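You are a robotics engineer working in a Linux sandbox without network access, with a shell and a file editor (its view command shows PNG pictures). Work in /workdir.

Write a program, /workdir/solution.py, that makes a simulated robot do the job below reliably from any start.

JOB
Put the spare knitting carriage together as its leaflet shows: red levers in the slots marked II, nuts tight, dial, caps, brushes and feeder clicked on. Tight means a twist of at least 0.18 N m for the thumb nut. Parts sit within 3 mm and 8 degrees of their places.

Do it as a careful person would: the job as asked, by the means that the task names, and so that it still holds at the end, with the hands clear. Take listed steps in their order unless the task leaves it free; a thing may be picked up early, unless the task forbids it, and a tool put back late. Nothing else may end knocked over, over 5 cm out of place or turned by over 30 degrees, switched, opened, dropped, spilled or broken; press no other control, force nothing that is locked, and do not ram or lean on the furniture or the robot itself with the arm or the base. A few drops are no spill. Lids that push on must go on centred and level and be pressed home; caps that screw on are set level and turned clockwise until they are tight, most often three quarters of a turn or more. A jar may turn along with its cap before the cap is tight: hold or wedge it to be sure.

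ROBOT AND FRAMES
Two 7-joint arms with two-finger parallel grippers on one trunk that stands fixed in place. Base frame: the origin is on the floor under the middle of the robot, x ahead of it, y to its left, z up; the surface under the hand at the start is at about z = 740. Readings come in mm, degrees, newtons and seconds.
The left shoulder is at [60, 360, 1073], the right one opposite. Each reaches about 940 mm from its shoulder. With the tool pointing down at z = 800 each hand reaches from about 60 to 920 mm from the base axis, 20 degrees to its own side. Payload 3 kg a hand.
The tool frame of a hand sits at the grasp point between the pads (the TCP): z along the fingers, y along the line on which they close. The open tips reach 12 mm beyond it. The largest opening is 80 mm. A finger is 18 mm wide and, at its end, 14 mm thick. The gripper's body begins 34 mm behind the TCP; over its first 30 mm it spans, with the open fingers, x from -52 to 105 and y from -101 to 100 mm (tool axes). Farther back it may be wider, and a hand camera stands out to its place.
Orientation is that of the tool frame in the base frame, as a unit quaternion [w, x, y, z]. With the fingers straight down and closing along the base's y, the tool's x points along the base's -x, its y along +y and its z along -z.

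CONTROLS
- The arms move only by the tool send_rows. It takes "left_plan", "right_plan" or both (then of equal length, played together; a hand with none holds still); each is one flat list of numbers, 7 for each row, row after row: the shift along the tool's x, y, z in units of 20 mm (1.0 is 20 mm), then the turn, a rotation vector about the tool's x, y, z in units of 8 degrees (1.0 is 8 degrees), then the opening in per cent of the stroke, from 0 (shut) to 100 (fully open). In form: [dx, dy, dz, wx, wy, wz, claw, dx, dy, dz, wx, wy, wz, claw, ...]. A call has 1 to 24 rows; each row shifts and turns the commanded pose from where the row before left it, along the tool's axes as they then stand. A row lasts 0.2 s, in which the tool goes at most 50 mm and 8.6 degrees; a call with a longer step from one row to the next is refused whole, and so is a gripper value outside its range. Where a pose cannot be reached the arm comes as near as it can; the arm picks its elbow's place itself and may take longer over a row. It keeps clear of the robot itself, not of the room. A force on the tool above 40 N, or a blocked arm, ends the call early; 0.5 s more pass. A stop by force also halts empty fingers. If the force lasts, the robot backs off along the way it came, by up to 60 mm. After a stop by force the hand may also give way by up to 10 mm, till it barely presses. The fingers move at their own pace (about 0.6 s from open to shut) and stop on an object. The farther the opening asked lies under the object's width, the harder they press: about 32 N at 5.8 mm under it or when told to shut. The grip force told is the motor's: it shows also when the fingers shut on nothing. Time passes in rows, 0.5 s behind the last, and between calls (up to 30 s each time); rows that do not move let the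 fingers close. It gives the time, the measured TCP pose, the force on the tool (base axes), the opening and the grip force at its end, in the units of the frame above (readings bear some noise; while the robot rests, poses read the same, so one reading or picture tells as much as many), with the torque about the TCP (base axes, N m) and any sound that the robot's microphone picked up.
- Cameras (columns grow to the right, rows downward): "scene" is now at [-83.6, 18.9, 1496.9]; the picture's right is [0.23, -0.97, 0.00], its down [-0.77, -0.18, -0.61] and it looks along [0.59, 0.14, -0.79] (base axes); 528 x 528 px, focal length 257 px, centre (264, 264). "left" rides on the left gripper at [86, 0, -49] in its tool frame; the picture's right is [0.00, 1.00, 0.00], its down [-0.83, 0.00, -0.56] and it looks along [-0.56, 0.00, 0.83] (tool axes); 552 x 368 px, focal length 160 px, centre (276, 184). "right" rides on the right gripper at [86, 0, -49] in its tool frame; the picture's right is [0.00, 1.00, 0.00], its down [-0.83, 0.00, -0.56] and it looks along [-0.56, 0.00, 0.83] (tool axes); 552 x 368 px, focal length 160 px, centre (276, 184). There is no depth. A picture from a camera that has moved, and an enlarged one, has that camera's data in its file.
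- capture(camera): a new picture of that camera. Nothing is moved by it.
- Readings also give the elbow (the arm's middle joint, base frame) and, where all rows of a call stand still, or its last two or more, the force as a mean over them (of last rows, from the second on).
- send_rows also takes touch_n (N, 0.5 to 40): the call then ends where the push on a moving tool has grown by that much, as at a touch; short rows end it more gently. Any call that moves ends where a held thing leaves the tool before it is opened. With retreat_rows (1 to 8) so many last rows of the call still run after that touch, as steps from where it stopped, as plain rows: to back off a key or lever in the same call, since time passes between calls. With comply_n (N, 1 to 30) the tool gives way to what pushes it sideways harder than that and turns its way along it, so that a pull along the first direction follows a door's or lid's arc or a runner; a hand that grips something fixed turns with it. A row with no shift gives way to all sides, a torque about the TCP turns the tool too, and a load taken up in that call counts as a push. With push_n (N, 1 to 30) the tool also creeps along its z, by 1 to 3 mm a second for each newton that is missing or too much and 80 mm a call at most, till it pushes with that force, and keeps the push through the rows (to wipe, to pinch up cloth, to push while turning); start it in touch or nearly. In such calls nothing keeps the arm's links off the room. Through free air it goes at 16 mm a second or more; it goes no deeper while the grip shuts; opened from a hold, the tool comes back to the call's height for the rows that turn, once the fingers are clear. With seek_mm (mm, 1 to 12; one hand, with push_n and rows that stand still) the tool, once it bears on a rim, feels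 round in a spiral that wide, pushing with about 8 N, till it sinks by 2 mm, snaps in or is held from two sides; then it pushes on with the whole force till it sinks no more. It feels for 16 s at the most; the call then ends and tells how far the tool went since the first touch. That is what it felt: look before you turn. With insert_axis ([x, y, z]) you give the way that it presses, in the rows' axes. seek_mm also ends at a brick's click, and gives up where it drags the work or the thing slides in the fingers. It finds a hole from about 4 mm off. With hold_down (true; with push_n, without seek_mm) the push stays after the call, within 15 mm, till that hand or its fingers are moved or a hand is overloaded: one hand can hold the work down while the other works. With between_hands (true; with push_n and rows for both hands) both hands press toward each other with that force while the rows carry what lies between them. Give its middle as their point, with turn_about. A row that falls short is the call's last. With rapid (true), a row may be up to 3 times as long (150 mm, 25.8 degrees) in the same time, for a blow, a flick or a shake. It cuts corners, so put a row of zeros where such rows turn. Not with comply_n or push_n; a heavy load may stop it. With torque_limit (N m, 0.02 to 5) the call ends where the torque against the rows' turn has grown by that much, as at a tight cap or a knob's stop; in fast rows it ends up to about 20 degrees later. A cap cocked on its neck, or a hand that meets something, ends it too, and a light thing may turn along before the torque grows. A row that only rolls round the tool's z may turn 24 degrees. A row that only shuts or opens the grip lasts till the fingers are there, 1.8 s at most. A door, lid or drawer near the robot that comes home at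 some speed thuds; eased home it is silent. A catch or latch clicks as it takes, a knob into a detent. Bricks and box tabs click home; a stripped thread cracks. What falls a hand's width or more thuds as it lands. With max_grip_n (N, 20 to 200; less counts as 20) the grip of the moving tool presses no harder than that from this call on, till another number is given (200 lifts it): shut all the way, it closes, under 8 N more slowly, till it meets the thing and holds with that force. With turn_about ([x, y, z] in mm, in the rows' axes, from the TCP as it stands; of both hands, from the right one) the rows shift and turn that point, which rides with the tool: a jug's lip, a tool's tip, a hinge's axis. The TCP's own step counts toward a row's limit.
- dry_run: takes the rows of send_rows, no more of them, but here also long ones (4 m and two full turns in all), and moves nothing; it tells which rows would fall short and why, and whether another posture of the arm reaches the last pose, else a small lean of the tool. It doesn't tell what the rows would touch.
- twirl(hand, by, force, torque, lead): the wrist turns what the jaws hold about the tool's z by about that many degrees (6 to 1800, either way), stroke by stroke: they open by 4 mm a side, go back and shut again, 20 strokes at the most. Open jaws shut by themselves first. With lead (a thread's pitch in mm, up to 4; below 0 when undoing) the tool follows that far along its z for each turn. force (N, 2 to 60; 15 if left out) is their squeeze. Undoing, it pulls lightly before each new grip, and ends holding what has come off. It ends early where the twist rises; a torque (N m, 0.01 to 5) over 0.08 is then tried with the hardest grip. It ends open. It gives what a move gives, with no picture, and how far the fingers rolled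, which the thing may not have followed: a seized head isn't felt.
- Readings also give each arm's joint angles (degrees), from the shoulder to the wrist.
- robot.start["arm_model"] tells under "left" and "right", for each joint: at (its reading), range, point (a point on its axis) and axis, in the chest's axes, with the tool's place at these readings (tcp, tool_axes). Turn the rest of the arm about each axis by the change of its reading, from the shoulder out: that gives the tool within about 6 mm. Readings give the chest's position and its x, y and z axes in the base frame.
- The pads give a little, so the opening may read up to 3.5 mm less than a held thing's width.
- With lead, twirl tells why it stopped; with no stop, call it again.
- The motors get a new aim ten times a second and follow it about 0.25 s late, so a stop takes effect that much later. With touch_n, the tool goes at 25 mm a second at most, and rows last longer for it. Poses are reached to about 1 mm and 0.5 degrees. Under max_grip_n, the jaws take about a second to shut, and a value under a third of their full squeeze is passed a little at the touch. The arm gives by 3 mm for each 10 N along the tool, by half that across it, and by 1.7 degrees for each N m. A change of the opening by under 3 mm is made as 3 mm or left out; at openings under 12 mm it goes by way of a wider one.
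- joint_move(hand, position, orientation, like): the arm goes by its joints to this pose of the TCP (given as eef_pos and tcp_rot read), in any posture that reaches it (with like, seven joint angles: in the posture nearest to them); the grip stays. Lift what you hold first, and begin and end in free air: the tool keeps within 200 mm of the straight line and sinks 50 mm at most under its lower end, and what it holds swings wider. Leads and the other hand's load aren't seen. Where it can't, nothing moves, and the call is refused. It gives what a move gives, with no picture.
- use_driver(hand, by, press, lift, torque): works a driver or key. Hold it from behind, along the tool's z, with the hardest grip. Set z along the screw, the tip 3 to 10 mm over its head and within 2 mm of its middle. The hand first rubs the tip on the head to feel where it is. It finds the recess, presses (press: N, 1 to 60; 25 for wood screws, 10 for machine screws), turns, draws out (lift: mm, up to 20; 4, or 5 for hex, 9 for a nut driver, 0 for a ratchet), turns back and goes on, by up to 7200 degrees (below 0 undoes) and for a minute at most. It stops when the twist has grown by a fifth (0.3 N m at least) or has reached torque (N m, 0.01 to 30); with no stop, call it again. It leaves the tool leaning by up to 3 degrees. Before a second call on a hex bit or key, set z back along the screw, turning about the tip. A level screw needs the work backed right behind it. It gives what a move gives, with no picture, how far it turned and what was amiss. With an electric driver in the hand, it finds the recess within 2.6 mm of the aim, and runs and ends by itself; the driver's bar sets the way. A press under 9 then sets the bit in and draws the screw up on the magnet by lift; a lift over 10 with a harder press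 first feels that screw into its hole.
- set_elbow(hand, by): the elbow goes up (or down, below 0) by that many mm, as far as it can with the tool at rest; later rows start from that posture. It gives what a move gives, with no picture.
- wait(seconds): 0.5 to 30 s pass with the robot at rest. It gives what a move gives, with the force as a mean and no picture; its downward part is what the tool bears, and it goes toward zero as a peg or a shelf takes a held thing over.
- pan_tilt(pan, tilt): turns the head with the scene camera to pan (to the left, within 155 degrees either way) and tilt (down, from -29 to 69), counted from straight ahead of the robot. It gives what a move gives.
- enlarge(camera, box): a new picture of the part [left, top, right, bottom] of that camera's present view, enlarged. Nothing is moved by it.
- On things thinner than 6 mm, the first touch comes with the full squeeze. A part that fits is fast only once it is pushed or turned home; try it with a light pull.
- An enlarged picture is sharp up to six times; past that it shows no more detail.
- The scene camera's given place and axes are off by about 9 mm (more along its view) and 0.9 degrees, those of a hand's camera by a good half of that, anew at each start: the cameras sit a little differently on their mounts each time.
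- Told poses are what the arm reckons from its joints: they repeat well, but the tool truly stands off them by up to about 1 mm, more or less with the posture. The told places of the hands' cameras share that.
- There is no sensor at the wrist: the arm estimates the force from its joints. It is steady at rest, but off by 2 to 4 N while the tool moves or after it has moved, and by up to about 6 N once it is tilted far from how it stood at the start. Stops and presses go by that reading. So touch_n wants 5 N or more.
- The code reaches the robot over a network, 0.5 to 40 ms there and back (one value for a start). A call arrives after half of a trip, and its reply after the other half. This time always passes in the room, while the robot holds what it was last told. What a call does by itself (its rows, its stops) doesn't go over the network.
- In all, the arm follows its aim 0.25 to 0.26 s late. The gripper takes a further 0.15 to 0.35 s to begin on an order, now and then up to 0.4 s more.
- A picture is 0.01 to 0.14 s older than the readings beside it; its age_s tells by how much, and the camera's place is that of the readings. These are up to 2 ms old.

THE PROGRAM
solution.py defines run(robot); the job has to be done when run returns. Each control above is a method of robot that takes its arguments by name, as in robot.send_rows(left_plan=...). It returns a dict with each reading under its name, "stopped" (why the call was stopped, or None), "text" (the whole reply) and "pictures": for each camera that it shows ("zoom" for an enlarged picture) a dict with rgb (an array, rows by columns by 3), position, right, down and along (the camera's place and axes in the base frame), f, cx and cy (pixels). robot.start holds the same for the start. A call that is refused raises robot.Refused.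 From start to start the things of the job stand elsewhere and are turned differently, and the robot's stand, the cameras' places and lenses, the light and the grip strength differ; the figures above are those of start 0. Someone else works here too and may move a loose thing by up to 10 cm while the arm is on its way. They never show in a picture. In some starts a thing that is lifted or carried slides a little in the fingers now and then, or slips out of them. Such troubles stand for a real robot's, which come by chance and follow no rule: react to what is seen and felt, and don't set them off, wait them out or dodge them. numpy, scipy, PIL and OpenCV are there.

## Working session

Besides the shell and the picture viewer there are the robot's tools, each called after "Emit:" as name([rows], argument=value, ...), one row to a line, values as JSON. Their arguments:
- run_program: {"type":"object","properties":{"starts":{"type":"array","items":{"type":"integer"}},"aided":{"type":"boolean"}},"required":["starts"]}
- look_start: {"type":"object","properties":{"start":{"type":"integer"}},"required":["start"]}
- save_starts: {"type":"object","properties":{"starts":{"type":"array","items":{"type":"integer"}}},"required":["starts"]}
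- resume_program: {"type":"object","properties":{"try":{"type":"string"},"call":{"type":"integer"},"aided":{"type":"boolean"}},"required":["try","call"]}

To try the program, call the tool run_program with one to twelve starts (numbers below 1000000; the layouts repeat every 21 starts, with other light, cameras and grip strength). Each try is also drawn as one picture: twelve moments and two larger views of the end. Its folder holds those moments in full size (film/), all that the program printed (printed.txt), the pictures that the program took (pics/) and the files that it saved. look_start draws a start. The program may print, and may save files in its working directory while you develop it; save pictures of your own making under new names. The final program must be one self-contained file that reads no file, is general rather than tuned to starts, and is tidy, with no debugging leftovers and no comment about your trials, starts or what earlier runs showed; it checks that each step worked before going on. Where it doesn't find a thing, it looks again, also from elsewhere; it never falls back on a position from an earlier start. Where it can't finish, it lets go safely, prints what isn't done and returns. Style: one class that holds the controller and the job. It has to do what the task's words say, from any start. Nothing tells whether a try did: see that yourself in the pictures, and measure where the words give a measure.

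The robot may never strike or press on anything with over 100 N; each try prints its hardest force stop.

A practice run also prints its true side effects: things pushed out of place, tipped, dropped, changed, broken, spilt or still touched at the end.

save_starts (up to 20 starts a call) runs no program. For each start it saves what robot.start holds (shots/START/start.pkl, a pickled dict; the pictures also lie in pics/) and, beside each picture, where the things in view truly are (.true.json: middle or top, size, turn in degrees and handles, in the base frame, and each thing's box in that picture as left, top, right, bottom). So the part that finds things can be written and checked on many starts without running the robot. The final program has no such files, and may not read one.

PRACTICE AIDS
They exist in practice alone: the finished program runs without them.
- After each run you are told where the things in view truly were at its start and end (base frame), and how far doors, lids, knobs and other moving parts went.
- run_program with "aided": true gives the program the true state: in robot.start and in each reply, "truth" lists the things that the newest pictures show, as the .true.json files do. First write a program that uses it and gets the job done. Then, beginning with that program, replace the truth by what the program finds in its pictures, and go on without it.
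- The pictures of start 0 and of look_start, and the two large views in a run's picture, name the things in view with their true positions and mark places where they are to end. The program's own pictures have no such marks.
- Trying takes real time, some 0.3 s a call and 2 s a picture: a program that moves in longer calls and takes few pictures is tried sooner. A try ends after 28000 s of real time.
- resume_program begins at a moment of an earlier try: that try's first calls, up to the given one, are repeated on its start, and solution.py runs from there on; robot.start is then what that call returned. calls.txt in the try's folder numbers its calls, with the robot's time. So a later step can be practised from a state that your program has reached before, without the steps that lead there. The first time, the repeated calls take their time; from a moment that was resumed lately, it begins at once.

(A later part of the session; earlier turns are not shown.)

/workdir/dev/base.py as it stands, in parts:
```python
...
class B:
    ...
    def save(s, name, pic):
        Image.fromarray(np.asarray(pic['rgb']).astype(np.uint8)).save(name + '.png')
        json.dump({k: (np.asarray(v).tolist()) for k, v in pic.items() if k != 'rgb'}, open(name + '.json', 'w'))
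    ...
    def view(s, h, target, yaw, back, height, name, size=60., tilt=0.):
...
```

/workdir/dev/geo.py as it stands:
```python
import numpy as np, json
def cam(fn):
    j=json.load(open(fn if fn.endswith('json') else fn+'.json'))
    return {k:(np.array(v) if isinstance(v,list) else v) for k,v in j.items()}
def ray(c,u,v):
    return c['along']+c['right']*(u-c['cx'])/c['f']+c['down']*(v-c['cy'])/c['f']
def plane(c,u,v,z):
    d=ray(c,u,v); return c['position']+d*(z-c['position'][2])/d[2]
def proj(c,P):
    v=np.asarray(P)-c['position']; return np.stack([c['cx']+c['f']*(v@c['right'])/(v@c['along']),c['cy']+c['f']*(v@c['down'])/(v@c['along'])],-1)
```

View /tmp/m.png

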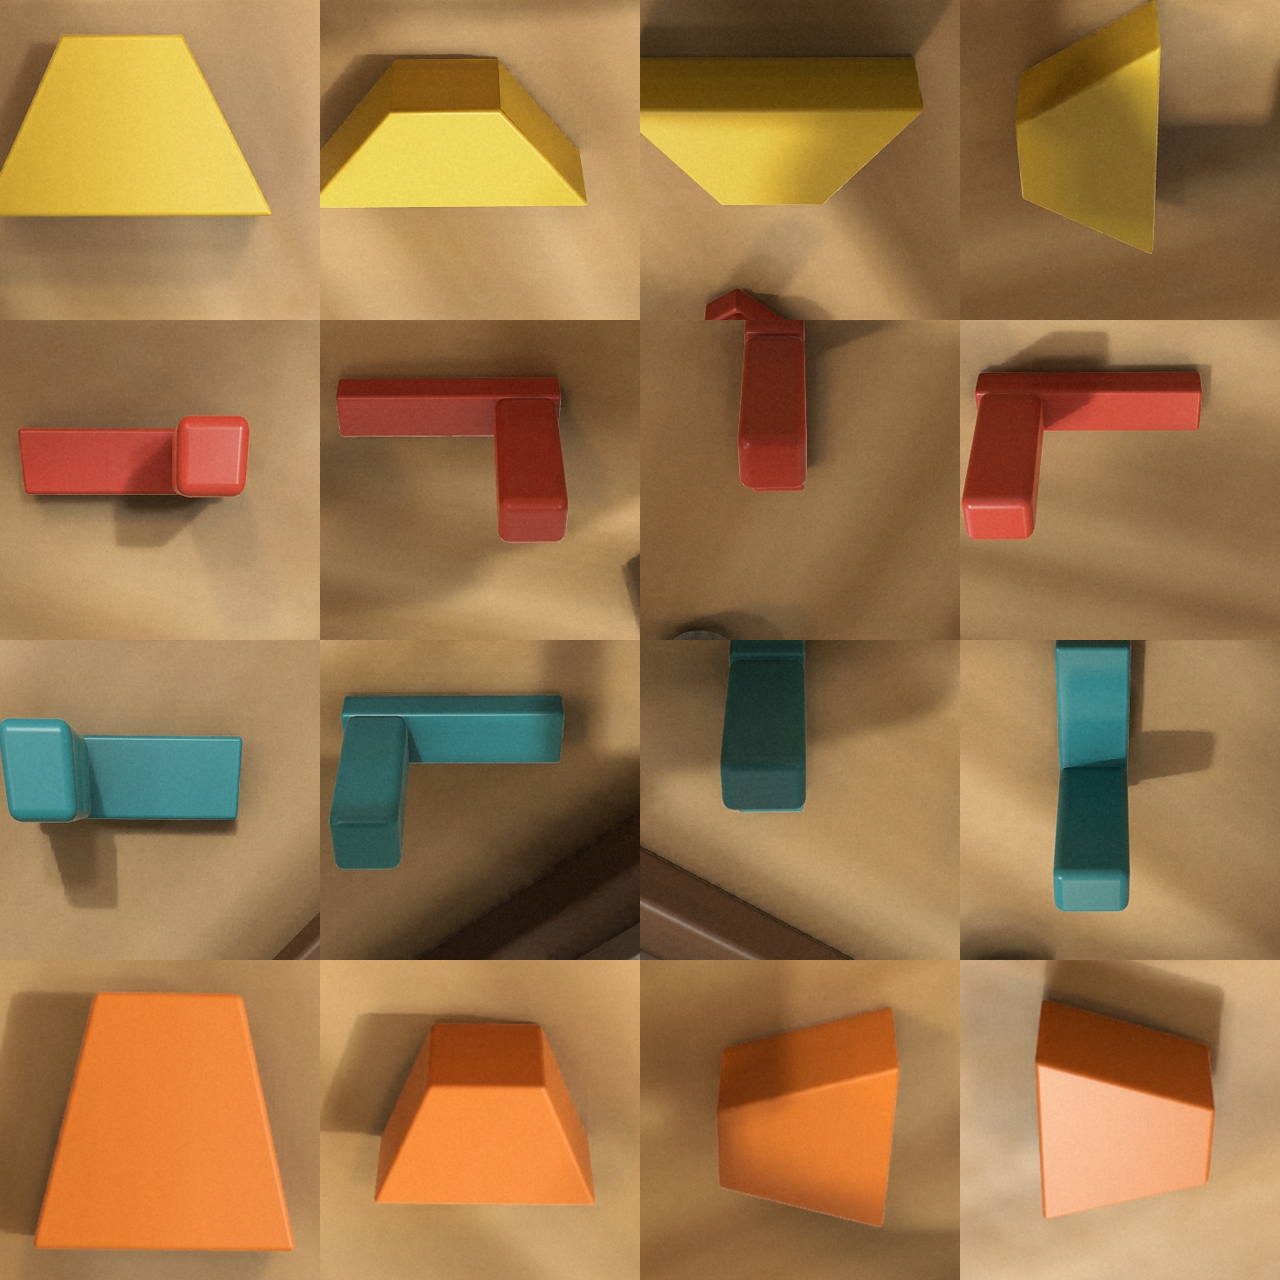

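View /tmp/m2.png

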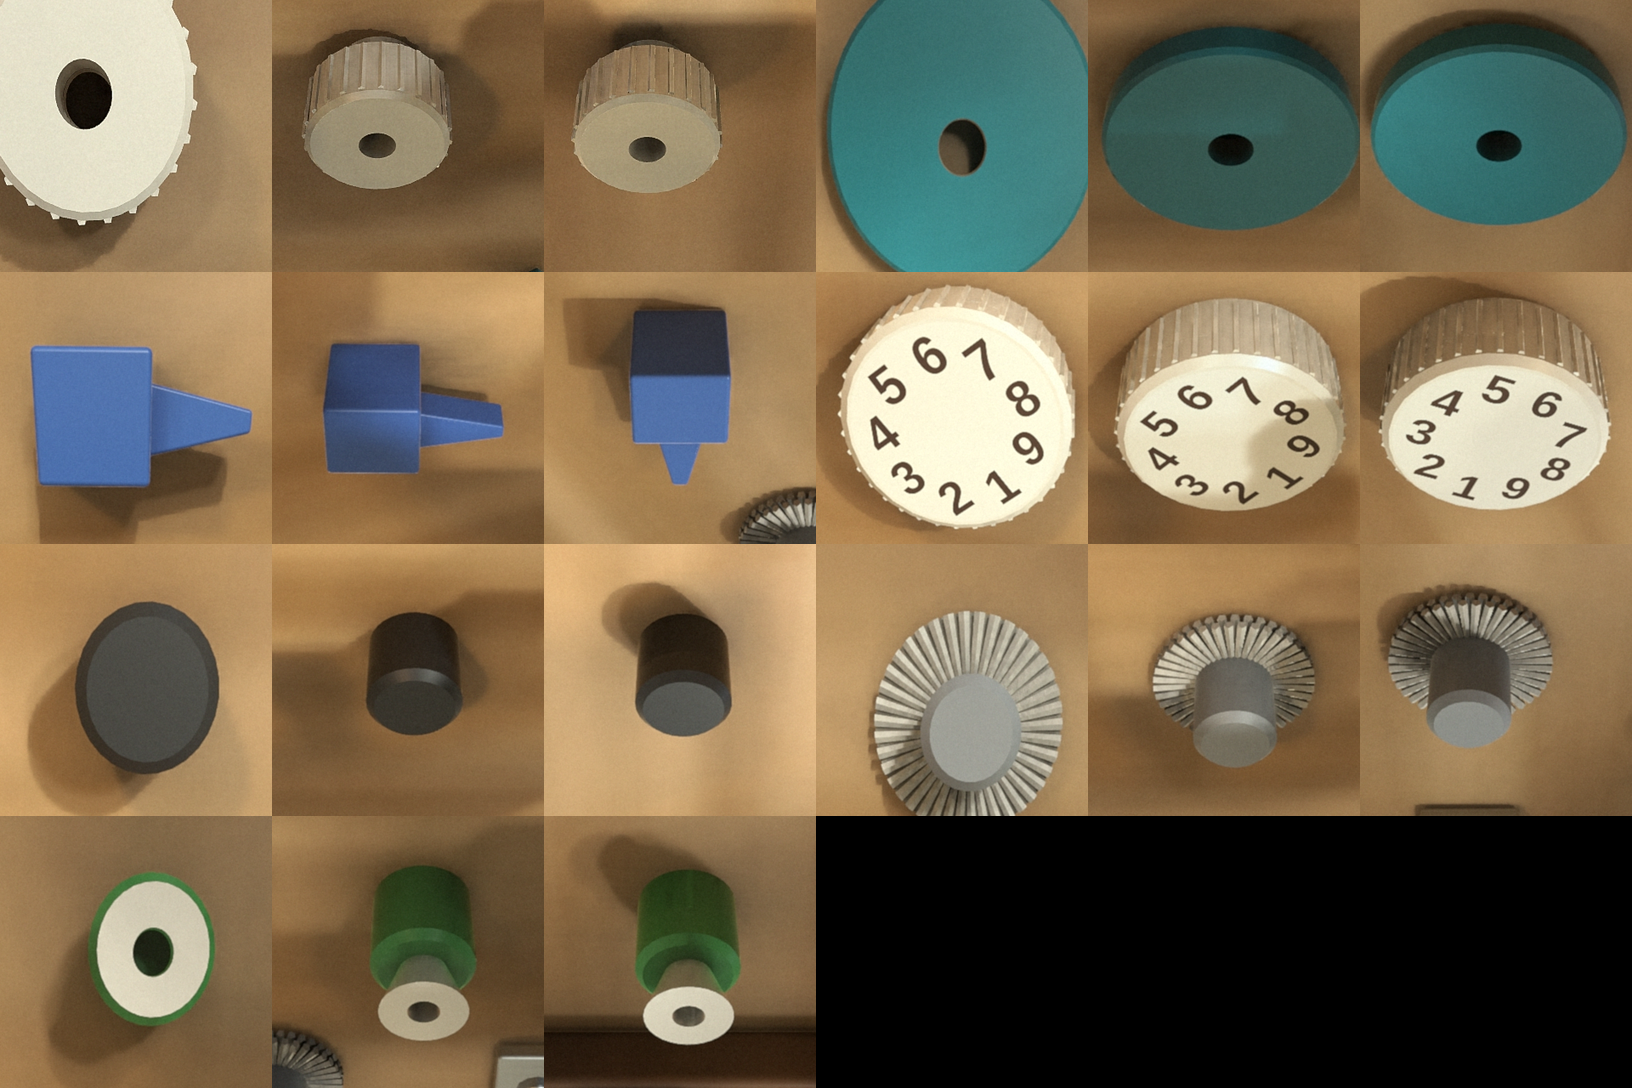

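```bash
cd /workdir; cat >> dev/geo.py <<'EOF'
import cv2
def img(fn):
    return cv2.imread(fn+'.png')[...,::-1].copy()
def rect(c,im,o,ex,ey,w,h,s):
    # o: world point at picture centre; ex -> right, ey -> down; s px per mm
    u,v=np.meshgrid((np.arange(w)-w/2+.5)/s,(np.arange(h)-h/2+.5)/s)
    P=np.array(o,float)+u[...,None]*np.array(ex,float)+v[...,None]*np.array(ey,float)
    q=(proj(c,P)-.5).astype(np.float32)
    return cv2.remap(im,q[...,0],q[...,1],cv2.INTER_CUBIC)
def grid(im,s,step=10):
    im=im.copy(); h,w=im.shape[:2]; ov=im.copy()
    for k in range(-40,41):
        x=int(round(w/2+k*step*s-.5)); y=int(round(h/2+k*step*s-.5))
        cv2.line(ov,(x,0),(x,h),(0,255,255),1); cv2.line(ov,(0,y),(w,y),(0,255,255),1)
        cv2.putText(im,str(k*step),(x+2,10),0,.35,(255,255,0)); cv2.putText(im,str(k*step),(2,y-2),0,.35,(255,255,0))
    return cv2.addWeighted(im,.75,ov,.25,0)
def tri(obs):
    A=np.zeros((3,3)); b=np.zeros(3)
    for c,u,v in obs:
        d=ray(c,u,v); d/=np.linalg.norm(d); M=np.eye(3)-np.outer(d,d); A+=M; b+=M@c['position']
    return np.linalg.solve(A,b)
def show(im,fn='/tmp/m.png'): cv2.imwrite(fn,im[...,::-1])
EOF
python3 - <<'EOF'
import sys; sys.path.insert(0,'dev')
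from geo import *
from scipy.optimize import least_squares
from scipy.spatial.transform import Rotation as Rot
R='runs/005_start0/'
C=[cam(R+f'base{k}') for k in range(6)]
off=[(0,0),(552,0),(1104,0),(0,368),(552,368),(1104,368)]
pts={'rcL':{0:(219,261),1:(767,273),2:(1426,257),3:(212,631),4:(747,637),5:(1469,580)},
'rcR':{0:(315,261),1:(872,273),2:(1485,181),3:(148,553),4:(889,636),5:(1486,493)},
'post':{0:(264,142),1:(818,208),2:(1368,190),3:(264,564),4:(816,624),5:(1368,581)},
'postL':{0:(147,217),1:(687,268),2:(1366,301),3:(273,672),4:(640,679),5:(1423,654)},
'postR':{0:(382,217),1:(948,267),2:(1501,106),3:(129,481),4:(992,674),5:(1445,465)},
'studR':{1:(921,27),2:(1285,27),3:(341,405),4:(951,414),5:(1239,490)},
'studL':{1:(714,26),2:(1237,180),3:(395,552),4:(675,416)},
'scR':{0:(364,92),1:(935,131),2:(1386,57),3:(247,429),5:(1325,454)},
'scL':{0:(158,91),1:(701,131),2:(1326,173),3:(306,545),5:(1336,556)},
}
def adj(c,x):
    c=dict(c); Rt=np.array(c['R']); d=Rt@Rot.from_rotvec(x[3:6]).as_matrix()@Rt.T
    c['position']=c['position']+Rt@x[:3]
    for k in ('right','down','along'): c[k]=d@c[k]
    return c
def res(x,ret=False):
    out=[];P={}
    cs=[adj(c,x) for c in C]
    for n,o in pts.items():
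        ob=[(cs[k],u-off[k][0],v-off[k][1]) for k,(u,v) in o.items()]
        p=tri(ob);P[n]=p
        for c,u,v in ob: out+=list(proj(c,p)-[u,v])
    return P if ret else np.r_[out,x[2]*.5]
r=least_squares(res,np.zeros(6),loss='soft_l1');print(r.x[:3],np.degrees(r.x[3:]),np.std(r.fun),np.std(res(np.zeros(6))))
P=res(r.x,True)
for n,p in P.items(): print(n,p.round(1))
c=adj(C[1],r.x)
ey=P['postR']-P['postL'];ey[2]=0;ey/=np.linalg.norm(ey);ex=np.cross(ey,[0,0,1]);print(ex)
o=P['post'].copy();o[2]=P['rcL'][2]
c=adj(C[0],r.x)
show(grid(rect(c,img(R+'base0'),o,ey,ex,1500,900,5),5))
np.save('/tmp/x0.npy',r.x)
for c in C[:3]:
    Rt=c['R'];print(Rt.T@(c['position']-c['tcp']),Rt.T@c['along'],Rt.T@c['right'],c['f'],c['cx'],c['cy'])
EOF
```

```text
[41.08135187 20.79371302  0.07144914] [  2.75126922 -13.76933313   0.79235505] 43.94296699849835 48.49335742080231
rcL [692.7 136.  823. ]
rcR [718.1 175.8 786.9]
post [639.5 154.1 819.7]
postL [648.6 118.3 864.3]
postR [671.6 200.  820.6]
studR [566.6 178.1 769.8]
studL [558.7 133.8 823. ]
scR [623.4 183.9 746.8]
scL [613.4 127.2 800.8]
[ 0.96280709 -0.27018975  0.        ]
[ 86.00175549  -0.32686962 -49.57137489] [-5.64049791e-01  3.20579838e-04  8.25729629e-01] [-0.001801   0.9999974 -0.0014984] 322.7 275.0 372.0
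[ 86.10135209  -0.12401444 -49.47192931] [-0.56414809  0.00102046  0.82563529] [-9.97806624e-04  1.00000660e+00 -1.90002200e-03] 358.1 273.8 231.1
[ 85.6019365    0.34572212 -48.96916318] [-0.56193257  0.00195337  0.82708171] [-0.00139948  1.00003662 -0.00336198] 310.2 274.1 286.0
```

View /tmp/m.png

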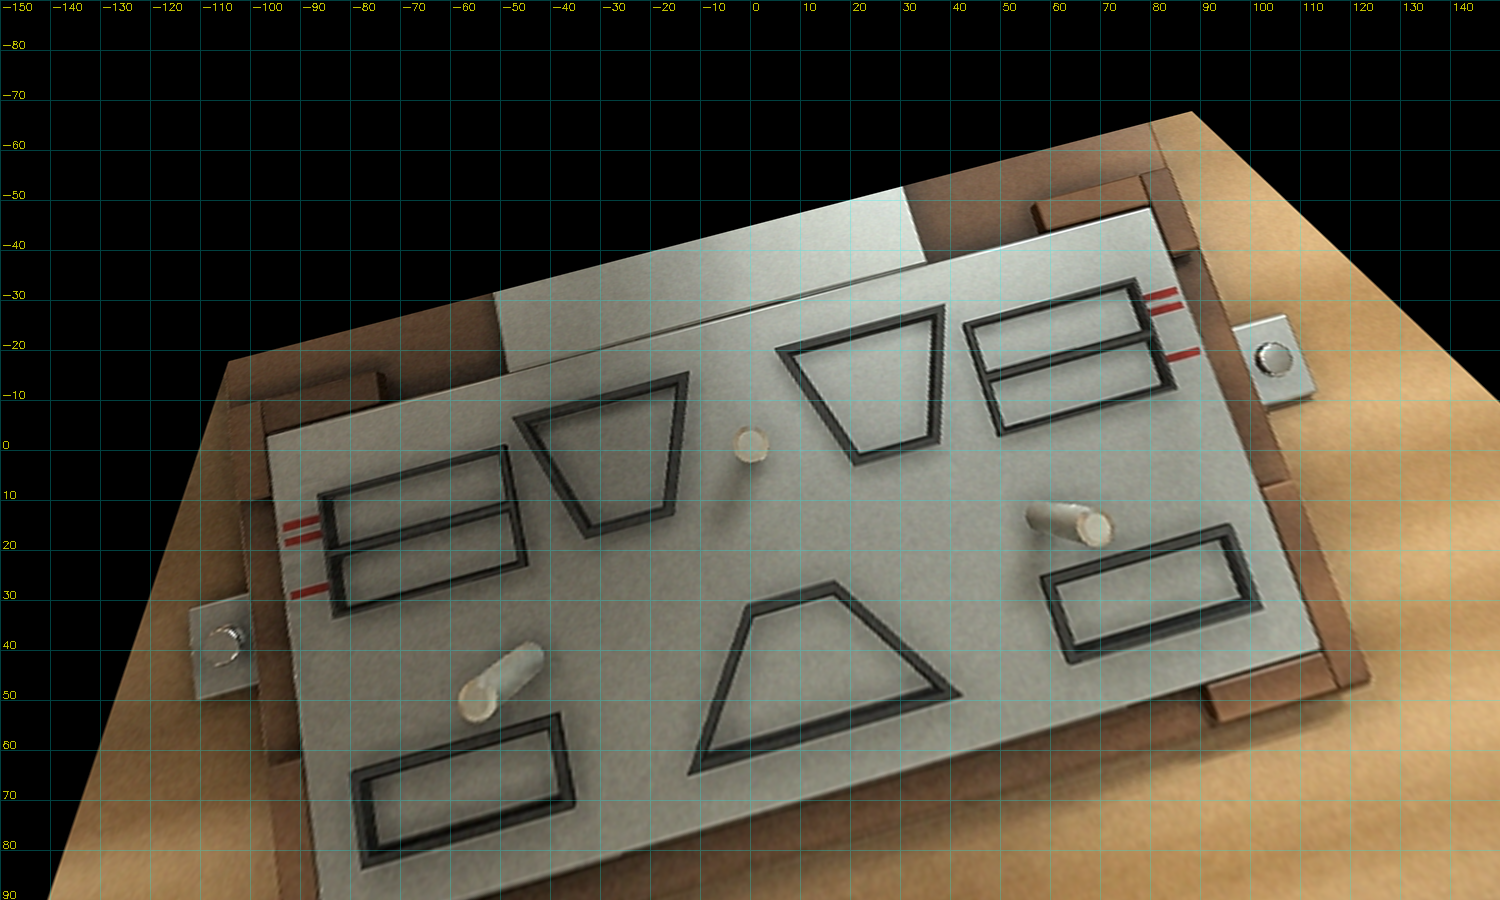

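```bash
cd /workdir; cat > dev/cal0.py <<'EOF'
import sys; sys.path.insert(0,'dev')
from geo import *
from scipy.optimize import least_squares
from scipy.spatial.transform import Rotation as Rot
R='runs/005_start0/'
C=[cam(R+f'base{k}') for k in range(6)]
off=[(0,0),(552,0),(1104,0),(0,368),(552,368),(1104,368)]
pts={'rcL':{0:(219,261),1:(767,273),2:(1426,257),3:(148,553),4:(747,637),5:(1469,580)},
'rcR':{0:(315,261),1:(872,273),2:(1485,181),3:(212,631),4:(889,636),5:(1486,493)},
'post':{0:(264,142),1:(818,208),2:(1368,190),3:(264,564),4:(816,624),5:(1368,581)},
'postL':{0:(147,217),1:(687,268),2:(1366,301),3:(129,481),4:(640,679),5:(1423,654)},
'postR':{0:(382,217),1:(948,267),2:(1501,106),3:(273,672),4:(992,674),5:(1445,465)},
'studR':{1:(921,27),2:(1285,27),3:(395,552),4:(951,414),5:(1239,490)},
'studL':{1:(714,26),2:(1237,180),3:(341,405),4:(675,416)},
'scR':{0:(364,92),1:(935,131),2:(1386,57),3:(306,545),5:(1325,454)},
'scL':{0:(158,91),1:(701,131),2:(1326,173),3:(247,429)},
}
def adj(c,x):
    c=dict(c); Rt=np.array(c['R']); d=Rt@Rot.from_rotvec(x[3:6]).as_matrix()@Rt.T
    c['position']=c['position']+Rt@x[:3]
    for k in ('right','down','along'): c[k]=d@c[k]
    return c
def res(x,ret=False):
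    out=[];P={}
    cs=[adj(c,x) for c in C]
    for n,o in pts.items():
        ob=[(cs[k],u-off[k][0],v-off[k][1]) for k,(u,v) in o.items()]
        p=tri(ob);P[n]=p
        for c,u,v in ob: out+=list(proj(c,p)-[u,v])
    return P if ret else np.r_[out,x[2]*.5]
r=least_squares(res,np.zeros(6),loss='soft_l1');print(r.x[:3],np.degrees(r.x[3:]),np.std(r.fun),np.std(res(np.zeros(6))))
P=res(r.x,True)
for n,p in P.items(): print(n,p.round(1))
ey=P['postR']-P['postL'];ey[2]=0;ey/=np.linalg.norm(ey);ex=np.cross(ey,[0,0,1]);print(ex)
o=P['post'].copy();o[2]=P['rcL'][2]
c=adj(C[0],r.x)
show(grid(rect(c,img(R+'base0'),o,ey,ex,1500,900,5),5))
np.save('/tmp/x0.npy',r.x)
EOF
python3 dev/cal0.py
```

```text
[-6.11575285  5.2696062   0.14334711] [-0.62761842  0.20290281  0.02460117] 7.885111871147557 10.053743551389465
rcL [710.5 115.3 761.2]
rcR [710.2 184.  762. ]
post [640.8 149.7 798. ]
postL [676.2  82.  797.9]
postR [675.8 217.1 798.2]
studR [570.2 192.6 771.4]
studL [570.2 107.3 771.4]
scR [618.  200.8 741.1]
scL [617.9  97.3 742.4]
[ 0.99999599  0.00283025 -0.        ]
```

View /tmp/m.png

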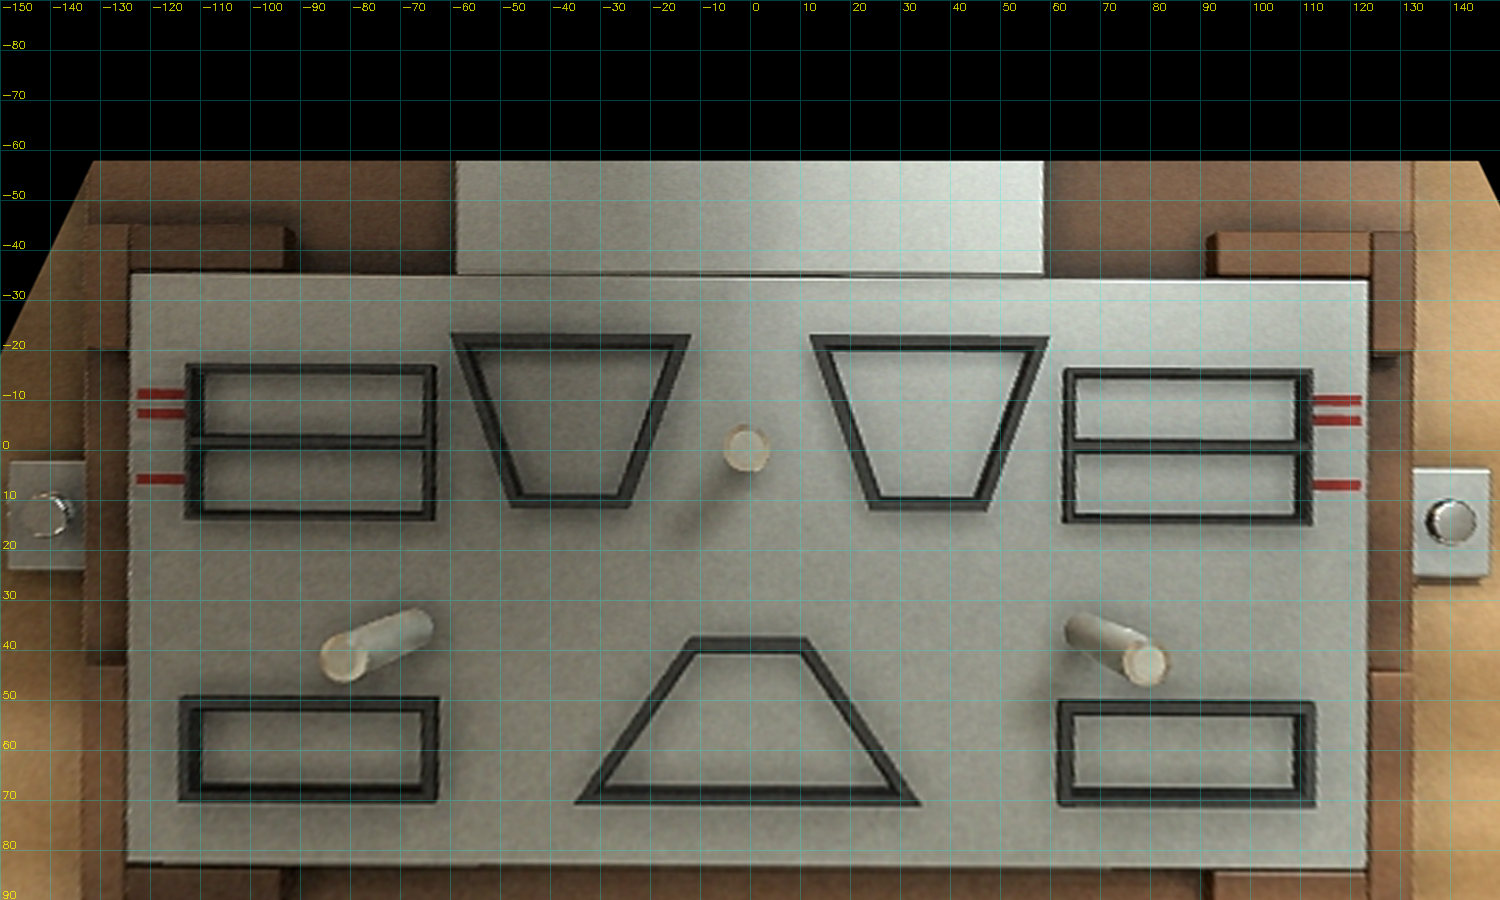

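```bash
cd /workdir; mkdir -p src; cat > src/a_geom.py <<'EOF'
import cv2
import numpy as np
from scipy.spatial.transform import Rotation


# ---------------------------------------------------------------- poses (4 x 4 matrices, mm and degrees)

def pose(position=(0, 0, 0), turn=(0, 0, 0)):
    """A pose from a position and a rotation vector."""
    T = np.eye(4)
    T[:3, :3] = Rotation.from_rotvec(turn, degrees=True).as_matrix()
    T[:3, 3] = position
    return T


def flat(x, y, z=0.0, yaw=0.0):
    return pose((x, y, z), (0, 0, yaw))


def inv(T):
    out = np.eye(4)
    out[:3, :3] = T[:3, :3].T
    out[:3, 3] = -T[:3, :3].T @ T[:3, 3]
    return out


def apply(T, points):
    return np.asarray(points, float) @ T[:3, :3].T + T[:3, 3]


def turn_of(T):
    return Rotation.from_matrix(T[:3, :3]).as_rotvec(degrees=True)


def yaw_of(T):
    return float(np.degrees(np.arctan2(-T[0, 1], T[1, 1])))


def tilt_of(T):
    return float(np.degrees(np.arccos(np.clip(T[2, 2], -1, 1))))


def wrap(angle):
    return (angle + 180.0) % 360.0 - 180.0


def unit(v):
    v = np.asarray(v, float)
    return v / np.maximum(np.linalg.norm(v, axis=-1, keepdims=True), 1e-9)


def lifted(T, dz):
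    return pose((0, 0, dz)) @ T


# ---------------------------------------------------------------- shapes

def rect(x0, x1, y0, y1):
    return np.array([[x0, y0], [x1, y0], [x1, y1], [x0, y1]], float)


def circle(radius, x=0.0, y=0.0, sides=36):
    a = np.arange(sides) * 2 * np.pi / sides
    return np.stack([x + radius * np.cos(a), y + radius * np.sin(a)], 1)


def grown(outline, by):
    """A counter-clockwise outline with all its sides moved outward."""
    along = unit(np.roll(outline, -1, 0) - outline)
    out = np.stack([along[:, 1], -along[:, 0]], 1)
    before = np.roll(out, 1, 0)
    return outline + by * (out + before) / (1 + (out * before).sum(1, keepdims=True))


def ring(outline, z):
    return np.column_stack([outline, np.full(len(outline), float(z))])


def loft(rings, creases=True, solid=True, polarity=0):
    """A surface through a stack of rings: its edges, and its faces if it is a convex solid.

    Edges show where they form the contour; sharp ones also as creases. A polarity of 1 says that the
    surface is darker than what lies beside it.
    """
    rings = np.asarray(rings, float)
    nxt = np.roll(rings, -1, 1)
    side = unit(np.cross(nxt[1:] - rings[:-1], rings[1:] - nxt[:-1]))
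    axis = unit(np.cross(rings[0, 1] - rings[0, 0], rings[0, 2] - rings[0, 1]))
    cap = np.broadcast_to(axis, side[:1].shape)
    top = cap if solid else -cap
    a = np.concatenate([rings, rings[:-1]]).reshape(-1, 3)
    b = np.concatenate([nxt, rings[1:]]).reshape(-1, 3)
    n1 = np.concatenate([-cap, side, np.roll(side, 1, 1)]).reshape(-1, 3)
    n2 = np.concatenate([side, top, side]).reshape(-1, 3)
    solids = []
    if solid:
        normals = np.concatenate([side.reshape(-1, 3), [-axis, axis]])
        points = np.concatenate([rings[:-1].reshape(-1, 3), [rings[0, 0], rings[-1, 0]]])
        solids = [dict(normals=normals, offsets=(normals * points).sum(1), corners=rings.reshape(-1, 3))]
    return dict(a=a, b=b, n1=n1, n2=n2, sharp=creases & ((n1 * n2).sum(1) < 0.85),
                polarity=np.full(len(a), polarity), solids=solids)


def prism(outline, z0, z1, **style):
    return loft([ring(outline, z0), ring(outline, z1)], **style)


def lathe(profile, x=0.0, y=0.0, sides=36, **style):
    return loft([ring(circle(r, x, y, sides), z) for r, z in profile], **style)


def rim(inner, width, z0, z1, **style):
    outer = grown(inner, width)
    return loft([ring(outer, z0), ring(outer, z1), ring(inner, z1), ring(inner, z0)], solid=False, **style)


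def mark(outline, z):
    """A line on a level face, such as the mouth of a hole."""
    a = ring(outline, z)
    up = np.tile([0.0, 0.0, 1.0], (len(a), 1))
    return dict(a=a, b=np.roll(a, -1, 0), n1=up, n2=up, sharp=np.ones(len(a), bool),
                polarity=np.zeros(len(a), int), solids=[])


def join(*shapes):
    out = {key: np.concatenate([s[key] for s in shapes]) for key in shapes[0] if key != 'solids'}
    out['solids'] = [solid for s in shapes for solid in s['solids']]
    return out


def moved(shape, T):
    R = T[:3, :3]
    solids = [dict(normals=s['normals'] @ R.T, offsets=s['offsets'] + s['normals'] @ R.T @ T[:3, 3],
                   corners=apply(T, s['corners'])) for s in shape['solids']]
    return dict(shape, a=apply(T, shape['a']), b=apply(T, shape['b']), n1=shape['n1'] @ R.T,
                n2=shape['n2'] @ R.T, solids=solids)


def hidden(points, eye, solids, margin):
    """Which points have one of the solids, grown by the margin, between them and the eye."""
    out = np.zeros(len(points), bool)
    for solid in solids:
        start = points @ solid['normals'].T - solid['offsets'] - margin
        end = solid['normals'] @ eye - solid['offsets'] - margin
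        with np.errstate(divide='ignore', invalid='ignore'):
            cross = start / (start - end)
        enter = np.where(start > 0, np.where(end < 0, cross, 2.0), 0.0).max(1)
        leave = np.where((start <= 0) & (end > 0), cross, 1.0).min(1)
        out |= enter < leave
    return out


def visible_edges(shape, eye, spacing):
    """Points on the edges that the eye sees, as edge numbers and fractions, and which lie on a contour."""
    a, b = shape['a'], shape['b']
    front1 = ((eye - a) * shape['n1']).sum(1) > 0
    front2 = ((eye - a) * shape['n2']).sum(1) > 0
    contour = front1 != front2
    edges = np.flatnonzero(contour | (shape['sharp'] & front1))
    seen_length = np.linalg.norm(np.cross(b[edges] - a[edges], unit(eye - a[edges])), axis=1)
    ends = np.cumsum(seen_length)
    if len(edges) == 0:
        return edges, np.zeros(0), np.zeros(0, bool)
    at = np.arange(spacing / 2, ends[-1], spacing)
    k = np.searchsorted(ends, at)
    edges, fraction = edges[k], 1 - (ends[k] - at) / seen_length[k]
    points = a[edges] + fraction[:, None] * (b[edges] - a[edges])
    keep = ~hidden(points + 0.3 * unit(eye - points), eye, shape['solids'], -0.03)
    return edges[keep], fraction[keep], contour[edges[keep]]


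# ---------------------------------------------------------------- pictures

def project(view, points):
    """Pixels of points that are given in the camera's frame."""
    return points[..., :2] / np.maximum(points[..., 2:], 1.0) * view['f'] + view['centre']


def pixels_at(image, uv):
    uv = (uv - 0.5).astype(np.float32)
    return cv2.remap(image, uv[..., 0], uv[..., 1], cv2.INTER_LINEAR, borderMode=cv2.BORDER_REPLICATE)


def edge_samples(view, shape, T, spacing_px=6.0, screens=()):
    """Edge points of a shape at T (camera frame) that the picture can show, with their image normals."""
    eye = inv(T)[:3, 3]
    distance = np.linalg.norm(apply(T, shape['a'].mean(0)))
    edges, fraction, contour = visible_edges(shape, eye, spacing_px * distance / view['f'])
    along = shape['b'][edges] - shape['a'][edges]
    points = shape['a'][edges] + fraction[:, None] * along
    seen = apply(T, points)
    uv = project(view, seen)
    tangent = unit(project(view, apply(T, points + 0.05 * unit(along))) - uv)
    normal = np.stack([tangent[:, 1], -tangent[:, 0]], 1)
    outward = project(view, apply(T, points + 0.05 * (shape['n1'][edges] + shape['n2'][edges]))) - uv
    normal *= np.where((outward * normal).sum(1) < 0, -1, 1)[:, None]
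    height, width = view['rgb'].shape[:2]
    keep = (seen[:, 2] > 15) & (uv > 3).all(1) & (uv < [width - 3, height - 3]).all(1)
    keep[keep] = ~hidden(seen[keep], np.zeros(3), screens, 0.6)
    return dict(points=points[keep], uv=uv[keep], normal=normal[keep], contour=contour[keep],
                polarity=(shape['polarity'][edges] * contour)[keep], edges=edges[keep], fraction=fraction[keep])


def find_edges(view, samples, reach):
    """For each sample, how far along its normal the picture's edge lies (pixels), and its strength."""
    uv, normal = samples['uv'], samples['normal']
    step = 0.5 if reach <= 6 else 1.0
    offsets = np.arange(-reach - 2 * step, reach + 2.01 * step, step)
    line = uv[:, None] + offsets[None, :, None] * normal[:, None]
    tangent = np.stack([-normal[:, 1], normal[:, 0]], 1)[:, None]
    profile = sum(pixels_at(view['tone'], line + k * tangent) for k in (-2, -1, 0, 1, 2)) / 5
    slope = (profile[:, 2:] - profile[:, :-2]) / (2 * step)
    strength = np.linalg.norm(slope, axis=2)
    strength[samples['polarity'][:, None] * slope[..., 0] < 0] = 0
    middle = strength[:, 1:-1]
    peak = (middle >= strength[:, :-2]) & (middle > strength[:, 2:])
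    offsets = offsets[2:-2]
    merit = peak * np.sqrt(middle) * np.exp(-0.5 * (offsets / reach) ** 2 * 1.5)
    k, rows = merit.argmax(1), np.arange(len(uv))
    before, best, after = strength[rows, k], strength[rows, k + 1], strength[rows, k + 2]
    shift = 0.5 * (before - after) / np.minimum(before - 2 * best + after, -1e-9)
    return offsets[k] + step * np.clip(shift, -1, 1), best * peak[rows, k]


def tone_of(rgb):
    """Brightness and two colour differences on a logarithmic scale, in which shadows change little."""
    log = np.log(cv2.GaussianBlur(rgb.astype(np.float32), (0, 0), 0.8) + 30.0)
    mix = np.array([[0.333, 0.333, 0.333], [1.2, -1.2, 0.0], [0.6, 0.6, -1.2]], np.float32)
    return log @ mix.T
EOF
cat > dev/fitdev.py <<'EOF'
import sys, json; sys.path.insert(0,'/workdir/src'); sys.path.insert(0,'/workdir/dev')
from a_geom import *
from scipy.optimize import least_squares
np.set_printoptions(precision=2, suppress=True, linewidth=170)
def load(fn):
    j=json.load(open(fn+'.json')); rgb=cv2.imread(fn+'.png')[...,::-1].copy()
    T=np.eye(4); T[:3,:3]=Rotation.from_matrix(np.array([j['right'],j['down'],j['along']]).T).as_matrix(); T[:3,3]=j['position']
    return dict(rgb=rgb,tone=tone_of(rgb),f=j['f'],centre=np.array([j['cx'],j['cy']]),told=T,name=fn,j=j)
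def overlay(view,shape,T,screens=(),z=1):
    s=edge_samples(view,shape,T,4,screens); im=cv2.resize(view['rgb'],None,fx=z,fy=z,interpolation=cv2.INTER_CUBIC)
    if len(s['uv'])==0: return im
    off,st=find_edges(view,s,3)
    for (u,v),o,t in zip(s['uv'],off,st):
        cv2.circle(im,(int((u*z-.5)*8),int((v*z-.5)*8)),5,(0,255,0) if abs(o)<1 and t>.012 else (255,0,255),-1,cv2.LINE_AA,3)
    return im
def sheet(ims,cols,fn='/tmp/m.png',scale=1):
    h=max(i.shape[0] for i in ims); w=max(i.shape[1] for i in ims); M=np.zeros((h*((len(ims)+cols-1)//cols),w*cols,3),np.uint8)
    for k,i in enumerate(ims): M[k//cols*h:k//cols*h+i.shape[0],k%cols*w:k%cols*w+i.shape[1]]=i
    if scale!=1: M=cv2.resize(M,None,fx=scale,fy=scale,interpolation=cv2.INTER_AREA)
    cv2.imwrite(fn,M[...,::-1])
def joint(views,model,x0,sig,reaches=(12,8,5,3,3,2,2),screens=None,spacing=5):
    """model(x) -> shape, [T_cam_obj per view]"""
    x=np.array(x0,float); x0=x.copy(); sig=np.array(sig,float)
    for reach in reaches:
        shape,Ts=model(x); obs=[]
        for k,(v,T) in enumerate(zip(views,Ts)):
            s=edge_samples(v,shape,T,spacing,screens(v) if screens else ())
            if len(s['uv'])==0: obs.append(None); continue
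            off,st=find_edges(v,s,reach); w=np.clip(st/.04,0,1)*(st>.008)
            obs.append((s,s['uv']+off[:,None]*s['normal'],w))
        def res(x):
            shape,Ts=model(x); out=[]
            for v,T,o in zip(views,Ts,obs):
                if o is None: continue
                s,tg,w=o; e=s['edges']; P=shape['a'][e]+s['fraction'][:,None]*(shape['b'][e]-shape['a'][e])
                out.append(((project(v,apply(T,P))-tg)*s['normal']).sum(1))
            return np.concatenate(out)
        w=np.concatenate([o[2] for o in obs if o is not None])
        r=res(x); J=np.stack([(res(x+1e-3*np.eye(len(x))[i])-r)/1e-3 for i in range(len(x))],1)
        d=np.zeros(len(x))
        for it in range(8):
            e=r+J@d; W=w/(1+(e/max(.4,reach/5))**2)/4
            d=-np.linalg.solve(J.T@(W[:,None]*J)+np.diag(sig**-2.),J.T@(W*r)+(x-x0)/sig**2)
        x+=d; e=r+J@d
    print('median |e|',np.median(abs(e[w>.3])).round(3),'inl',np.mean((abs(e)<1)&(w>.3)).round(2))
    return x,np.sqrt(np.diag(np.linalg.inv(J.T@(W[:,None]*J)+np.diag(sig**-2.))))
def fingers(width=80):
    return [prism(rect(-11,11,a,b),-60,14)['solids'][0] for a,b in ((width/2-2,width/2+22),(-width/2-22,-width/2+2))]
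MOUNT=np.eye(4); MOUNT[:3,:3]=np.array([[0,1,0],[-0.8257,0,-0.5641],[-0.5641,0,0.8257]]).T; MOUNT[:3,3]=[86,0,-49]
def fscreens(v,width=80):
    return moved(dict(prism(rect(0,1,0,1),0,1),solids=fingers(width)),inv(MOUNT))['solids']
EOF
cat > dev/cal1.py <<'EOF'
from fitdev import *
R='runs/005_start0/'
V=[load(R+f'base{k}') for k in range(6)]+[load(R+f'bz{k}') for k in range(7)]+[load(R+'base6')]
P=dict(h=3,w=2.,sx0=-20.5,sx1=9.5,sy=36,sb=20.5,st=10,rx0=40.5,rx1=69.5,rb=30.5,rt=10.5,ly0=65,ly1=111,ax0=-15.5,ax1=-2,bx0=0,bx1=13,lw=1.5,tx0=53,tx1=69.5,ty0=65,ty1=111,tw=2,
 px0=-35,px1=85,py=125,postx=35.5,posty=68,pr=4,ph=38,ph2=38,pc=1,stx=-71,sty=43,sth=12,str=3,gx=-94,gy=59,gz=0)
def base(p):
    g=type('g',(),p); out=[]
    k=dict(creases=False,polarity=1)
    for s in (1,-1):
        out.append(rim(np.array([[g.sx0,s*g.sy-g.sb],[g.sx1,s*g.sy-g.st],[g.sx1,s*g.sy+g.st],[g.sx0,s*g.sy+g.sb]]),g.w,0,g.h,**k))
        y=sorted((s*g.ly0,s*g.ly1))
        out.append(rim(rect(g.ax0,g.ax1,*y),g.lw,0,g.h,**k)); out.append(rim(rect(g.bx0,g.bx1,*y),g.lw,0,g.h,**k))
        out.append(rim(rect(g.tx0,g.tx1,*sorted((s*g.ty0,s*g.ty1))),g.tw,0,g.h,**k))
        out.append(lathe([(g.pr,0),(g.pr,g.ph2-g.pc),(g.pr-g.pc,g.ph2)],g.postx,s*g.posty))
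        out.append(lathe([(g.str,0),(g.str,g.sth-g.pc),(g.str-g.pc,g.sth)],g.stx,s*g.sty))
    out.append(lathe([(g.pr,0),(g.pr,g.ph-g.pc),(g.pr-g.pc,g.ph)]))
    out.append(rim(np.array([[g.rx0,-g.rt],[g.rx1,-g.rb],[g.rx1,g.rb],[g.rx0,g.rt]]),g.w,0,g.h,**k))
    out.append(mark(rect(g.px0,g.px1,-g.py,g.py),0)); out.append(mark(rect(g.gx,g.px0,-g.gy,g.gy),g.gz))
    return join(*out)
n=len(P); names=list(P)
def model(x):
    shape=base(dict(zip(names,x[:n]))); X=pose(x[n:n+3],x[n+3:n+6]); B=flat(*x[n+6:n+10])
    return shape,[inv(v['told']@X@pose(x[n+10+6*k:n+13+6*k],x[n+13+6*k:n+16+6*k]))@B for k,v in enumerate(V)]
t=MOUNT[:3,:3].T@[-6.1,5.3,0]; r=MOUNT[:3,:3].T@[-.63,.2,0]
x0=np.r_[list(P.values()),t,r,640.8,149.7,759.5,.2,np.zeros(6*len(V))]
sig=np.r_[[2]*n,3,3,3,1,1,1,5,5,1,2,[.4,.4,.4,.1,.1,.1]*len(V)]
x,sd=joint(V,model,x0,sig,screens=fscreens,reaches=(10,8,5,3,3,2,2,2))
print({k:round(float(v),2) for k,v in zip(names,x)}); print(sd[:n])
print(x[n:n+10],sd[n:n+10]); print(x[n+10:].reshape(-1,6))
shape,Ts=model(x)
sheet([overlay(V[k],shape,Ts[k],fscreens(0)) for k in (0,1,4,6,7,12)],3)
np.save('/tmp/x1.npy',x[n:n+10])
EOF
time python3 dev/cal1.py
```

```text
median |e| 0.192 inl 0.88
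{'h': 3.44, 'w': 2.81, 'sx0': -20.69, 'sx1': 8.81, 'sy': 35.99, 'sb': 20.1, 'st': 9.58, 'rx0': 40.31, 'rx1': 67.89, 'rb': 29.44, 'rt': 10.38, 'ly0': 65.39, 'ly1': 110.59, 'ax0': -15.23, 'ax1': -3.02, 'bx0': -1.05, 'bx1': 12.17, 'lw': 1.98, 'tx0': 52.43, 'tx1': 67.75, 'ty0': 65.35, 'ty1': 110.67, 'tw': 2.83, 'px0': -35.66, 'px1': 84.03, 'py': 125.62, 'postx': 36.02, 'posty': 67.97, 'pr': 4.0, 'ph': 39.62, 'ph2': 39.66, 'pc': -0.01, 'stx': -70.95, 'sty': 42.96, 'sth': 14.65, 'str': 1.96, 'gx': -93.86, 'gy': 59.91, 'gz': -1.01}
[0.11 0.04 0.1  0.1  0.06 0.06 0.05 0.13 0.15 0.11 0.08 0.11 0.18 0.1  0.1  0.11 0.1  0.05 0.14 0.15 0.12 0.19 0.05 0.11 0.17 0.2  0.12 0.12 0.04 0.27 0.18 0.06 0.16
 0.14 0.29 0.07 0.19 0.12 0.16]
[  4.47   4.69   1.63   0.17   0.63   0.34 639.8  149.37 759.38  -0.02] [0.27 0.58 0.84 0.05 0.07 0.08 0.24 0.22 0.95 0.09]
[[ 0.09 -0.05 -0.07  0.03  0.04  0.01]
 [-0.07 -0.06  0.27  0.03 -0.02 -0.01]
 [-0.14 -0.02 -0.29  0.01 -0.04 -0.02]
 [ 0.05 -0.11 -0.01  0.    0.02  0.03]
 [ 0.02  0.15  0.23  0.01 -0.    0.01]
 [-0.05  0.07 -0.25 -0.02 -0.02 -0.01]
 [ 0.05  0.08  0.06 -0.02  0.   -0.01]
 [ 0.13  0.08 -0.06 -0.02  0.01  0.01]
 [-0.11 -0.13 -0.06  0.02 -0.01 -0.01]
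 [ 0.    0.08  0.09 -0.02  0.01 -0.02]
 [-0.14 -0.08  0.    0.   -0.01 -0.01]
 [-0.04  0.09  0.08 -0.02 -0.01 -0.01]
 [ 0.09 -0.06  0.14  0.01  0.03  0.03]
 [ 0.1  -0.07 -0.17 -0.02  0.    0.02]]
real	0m12.011s
user	0m14.228s
sys	0m0.452s
```

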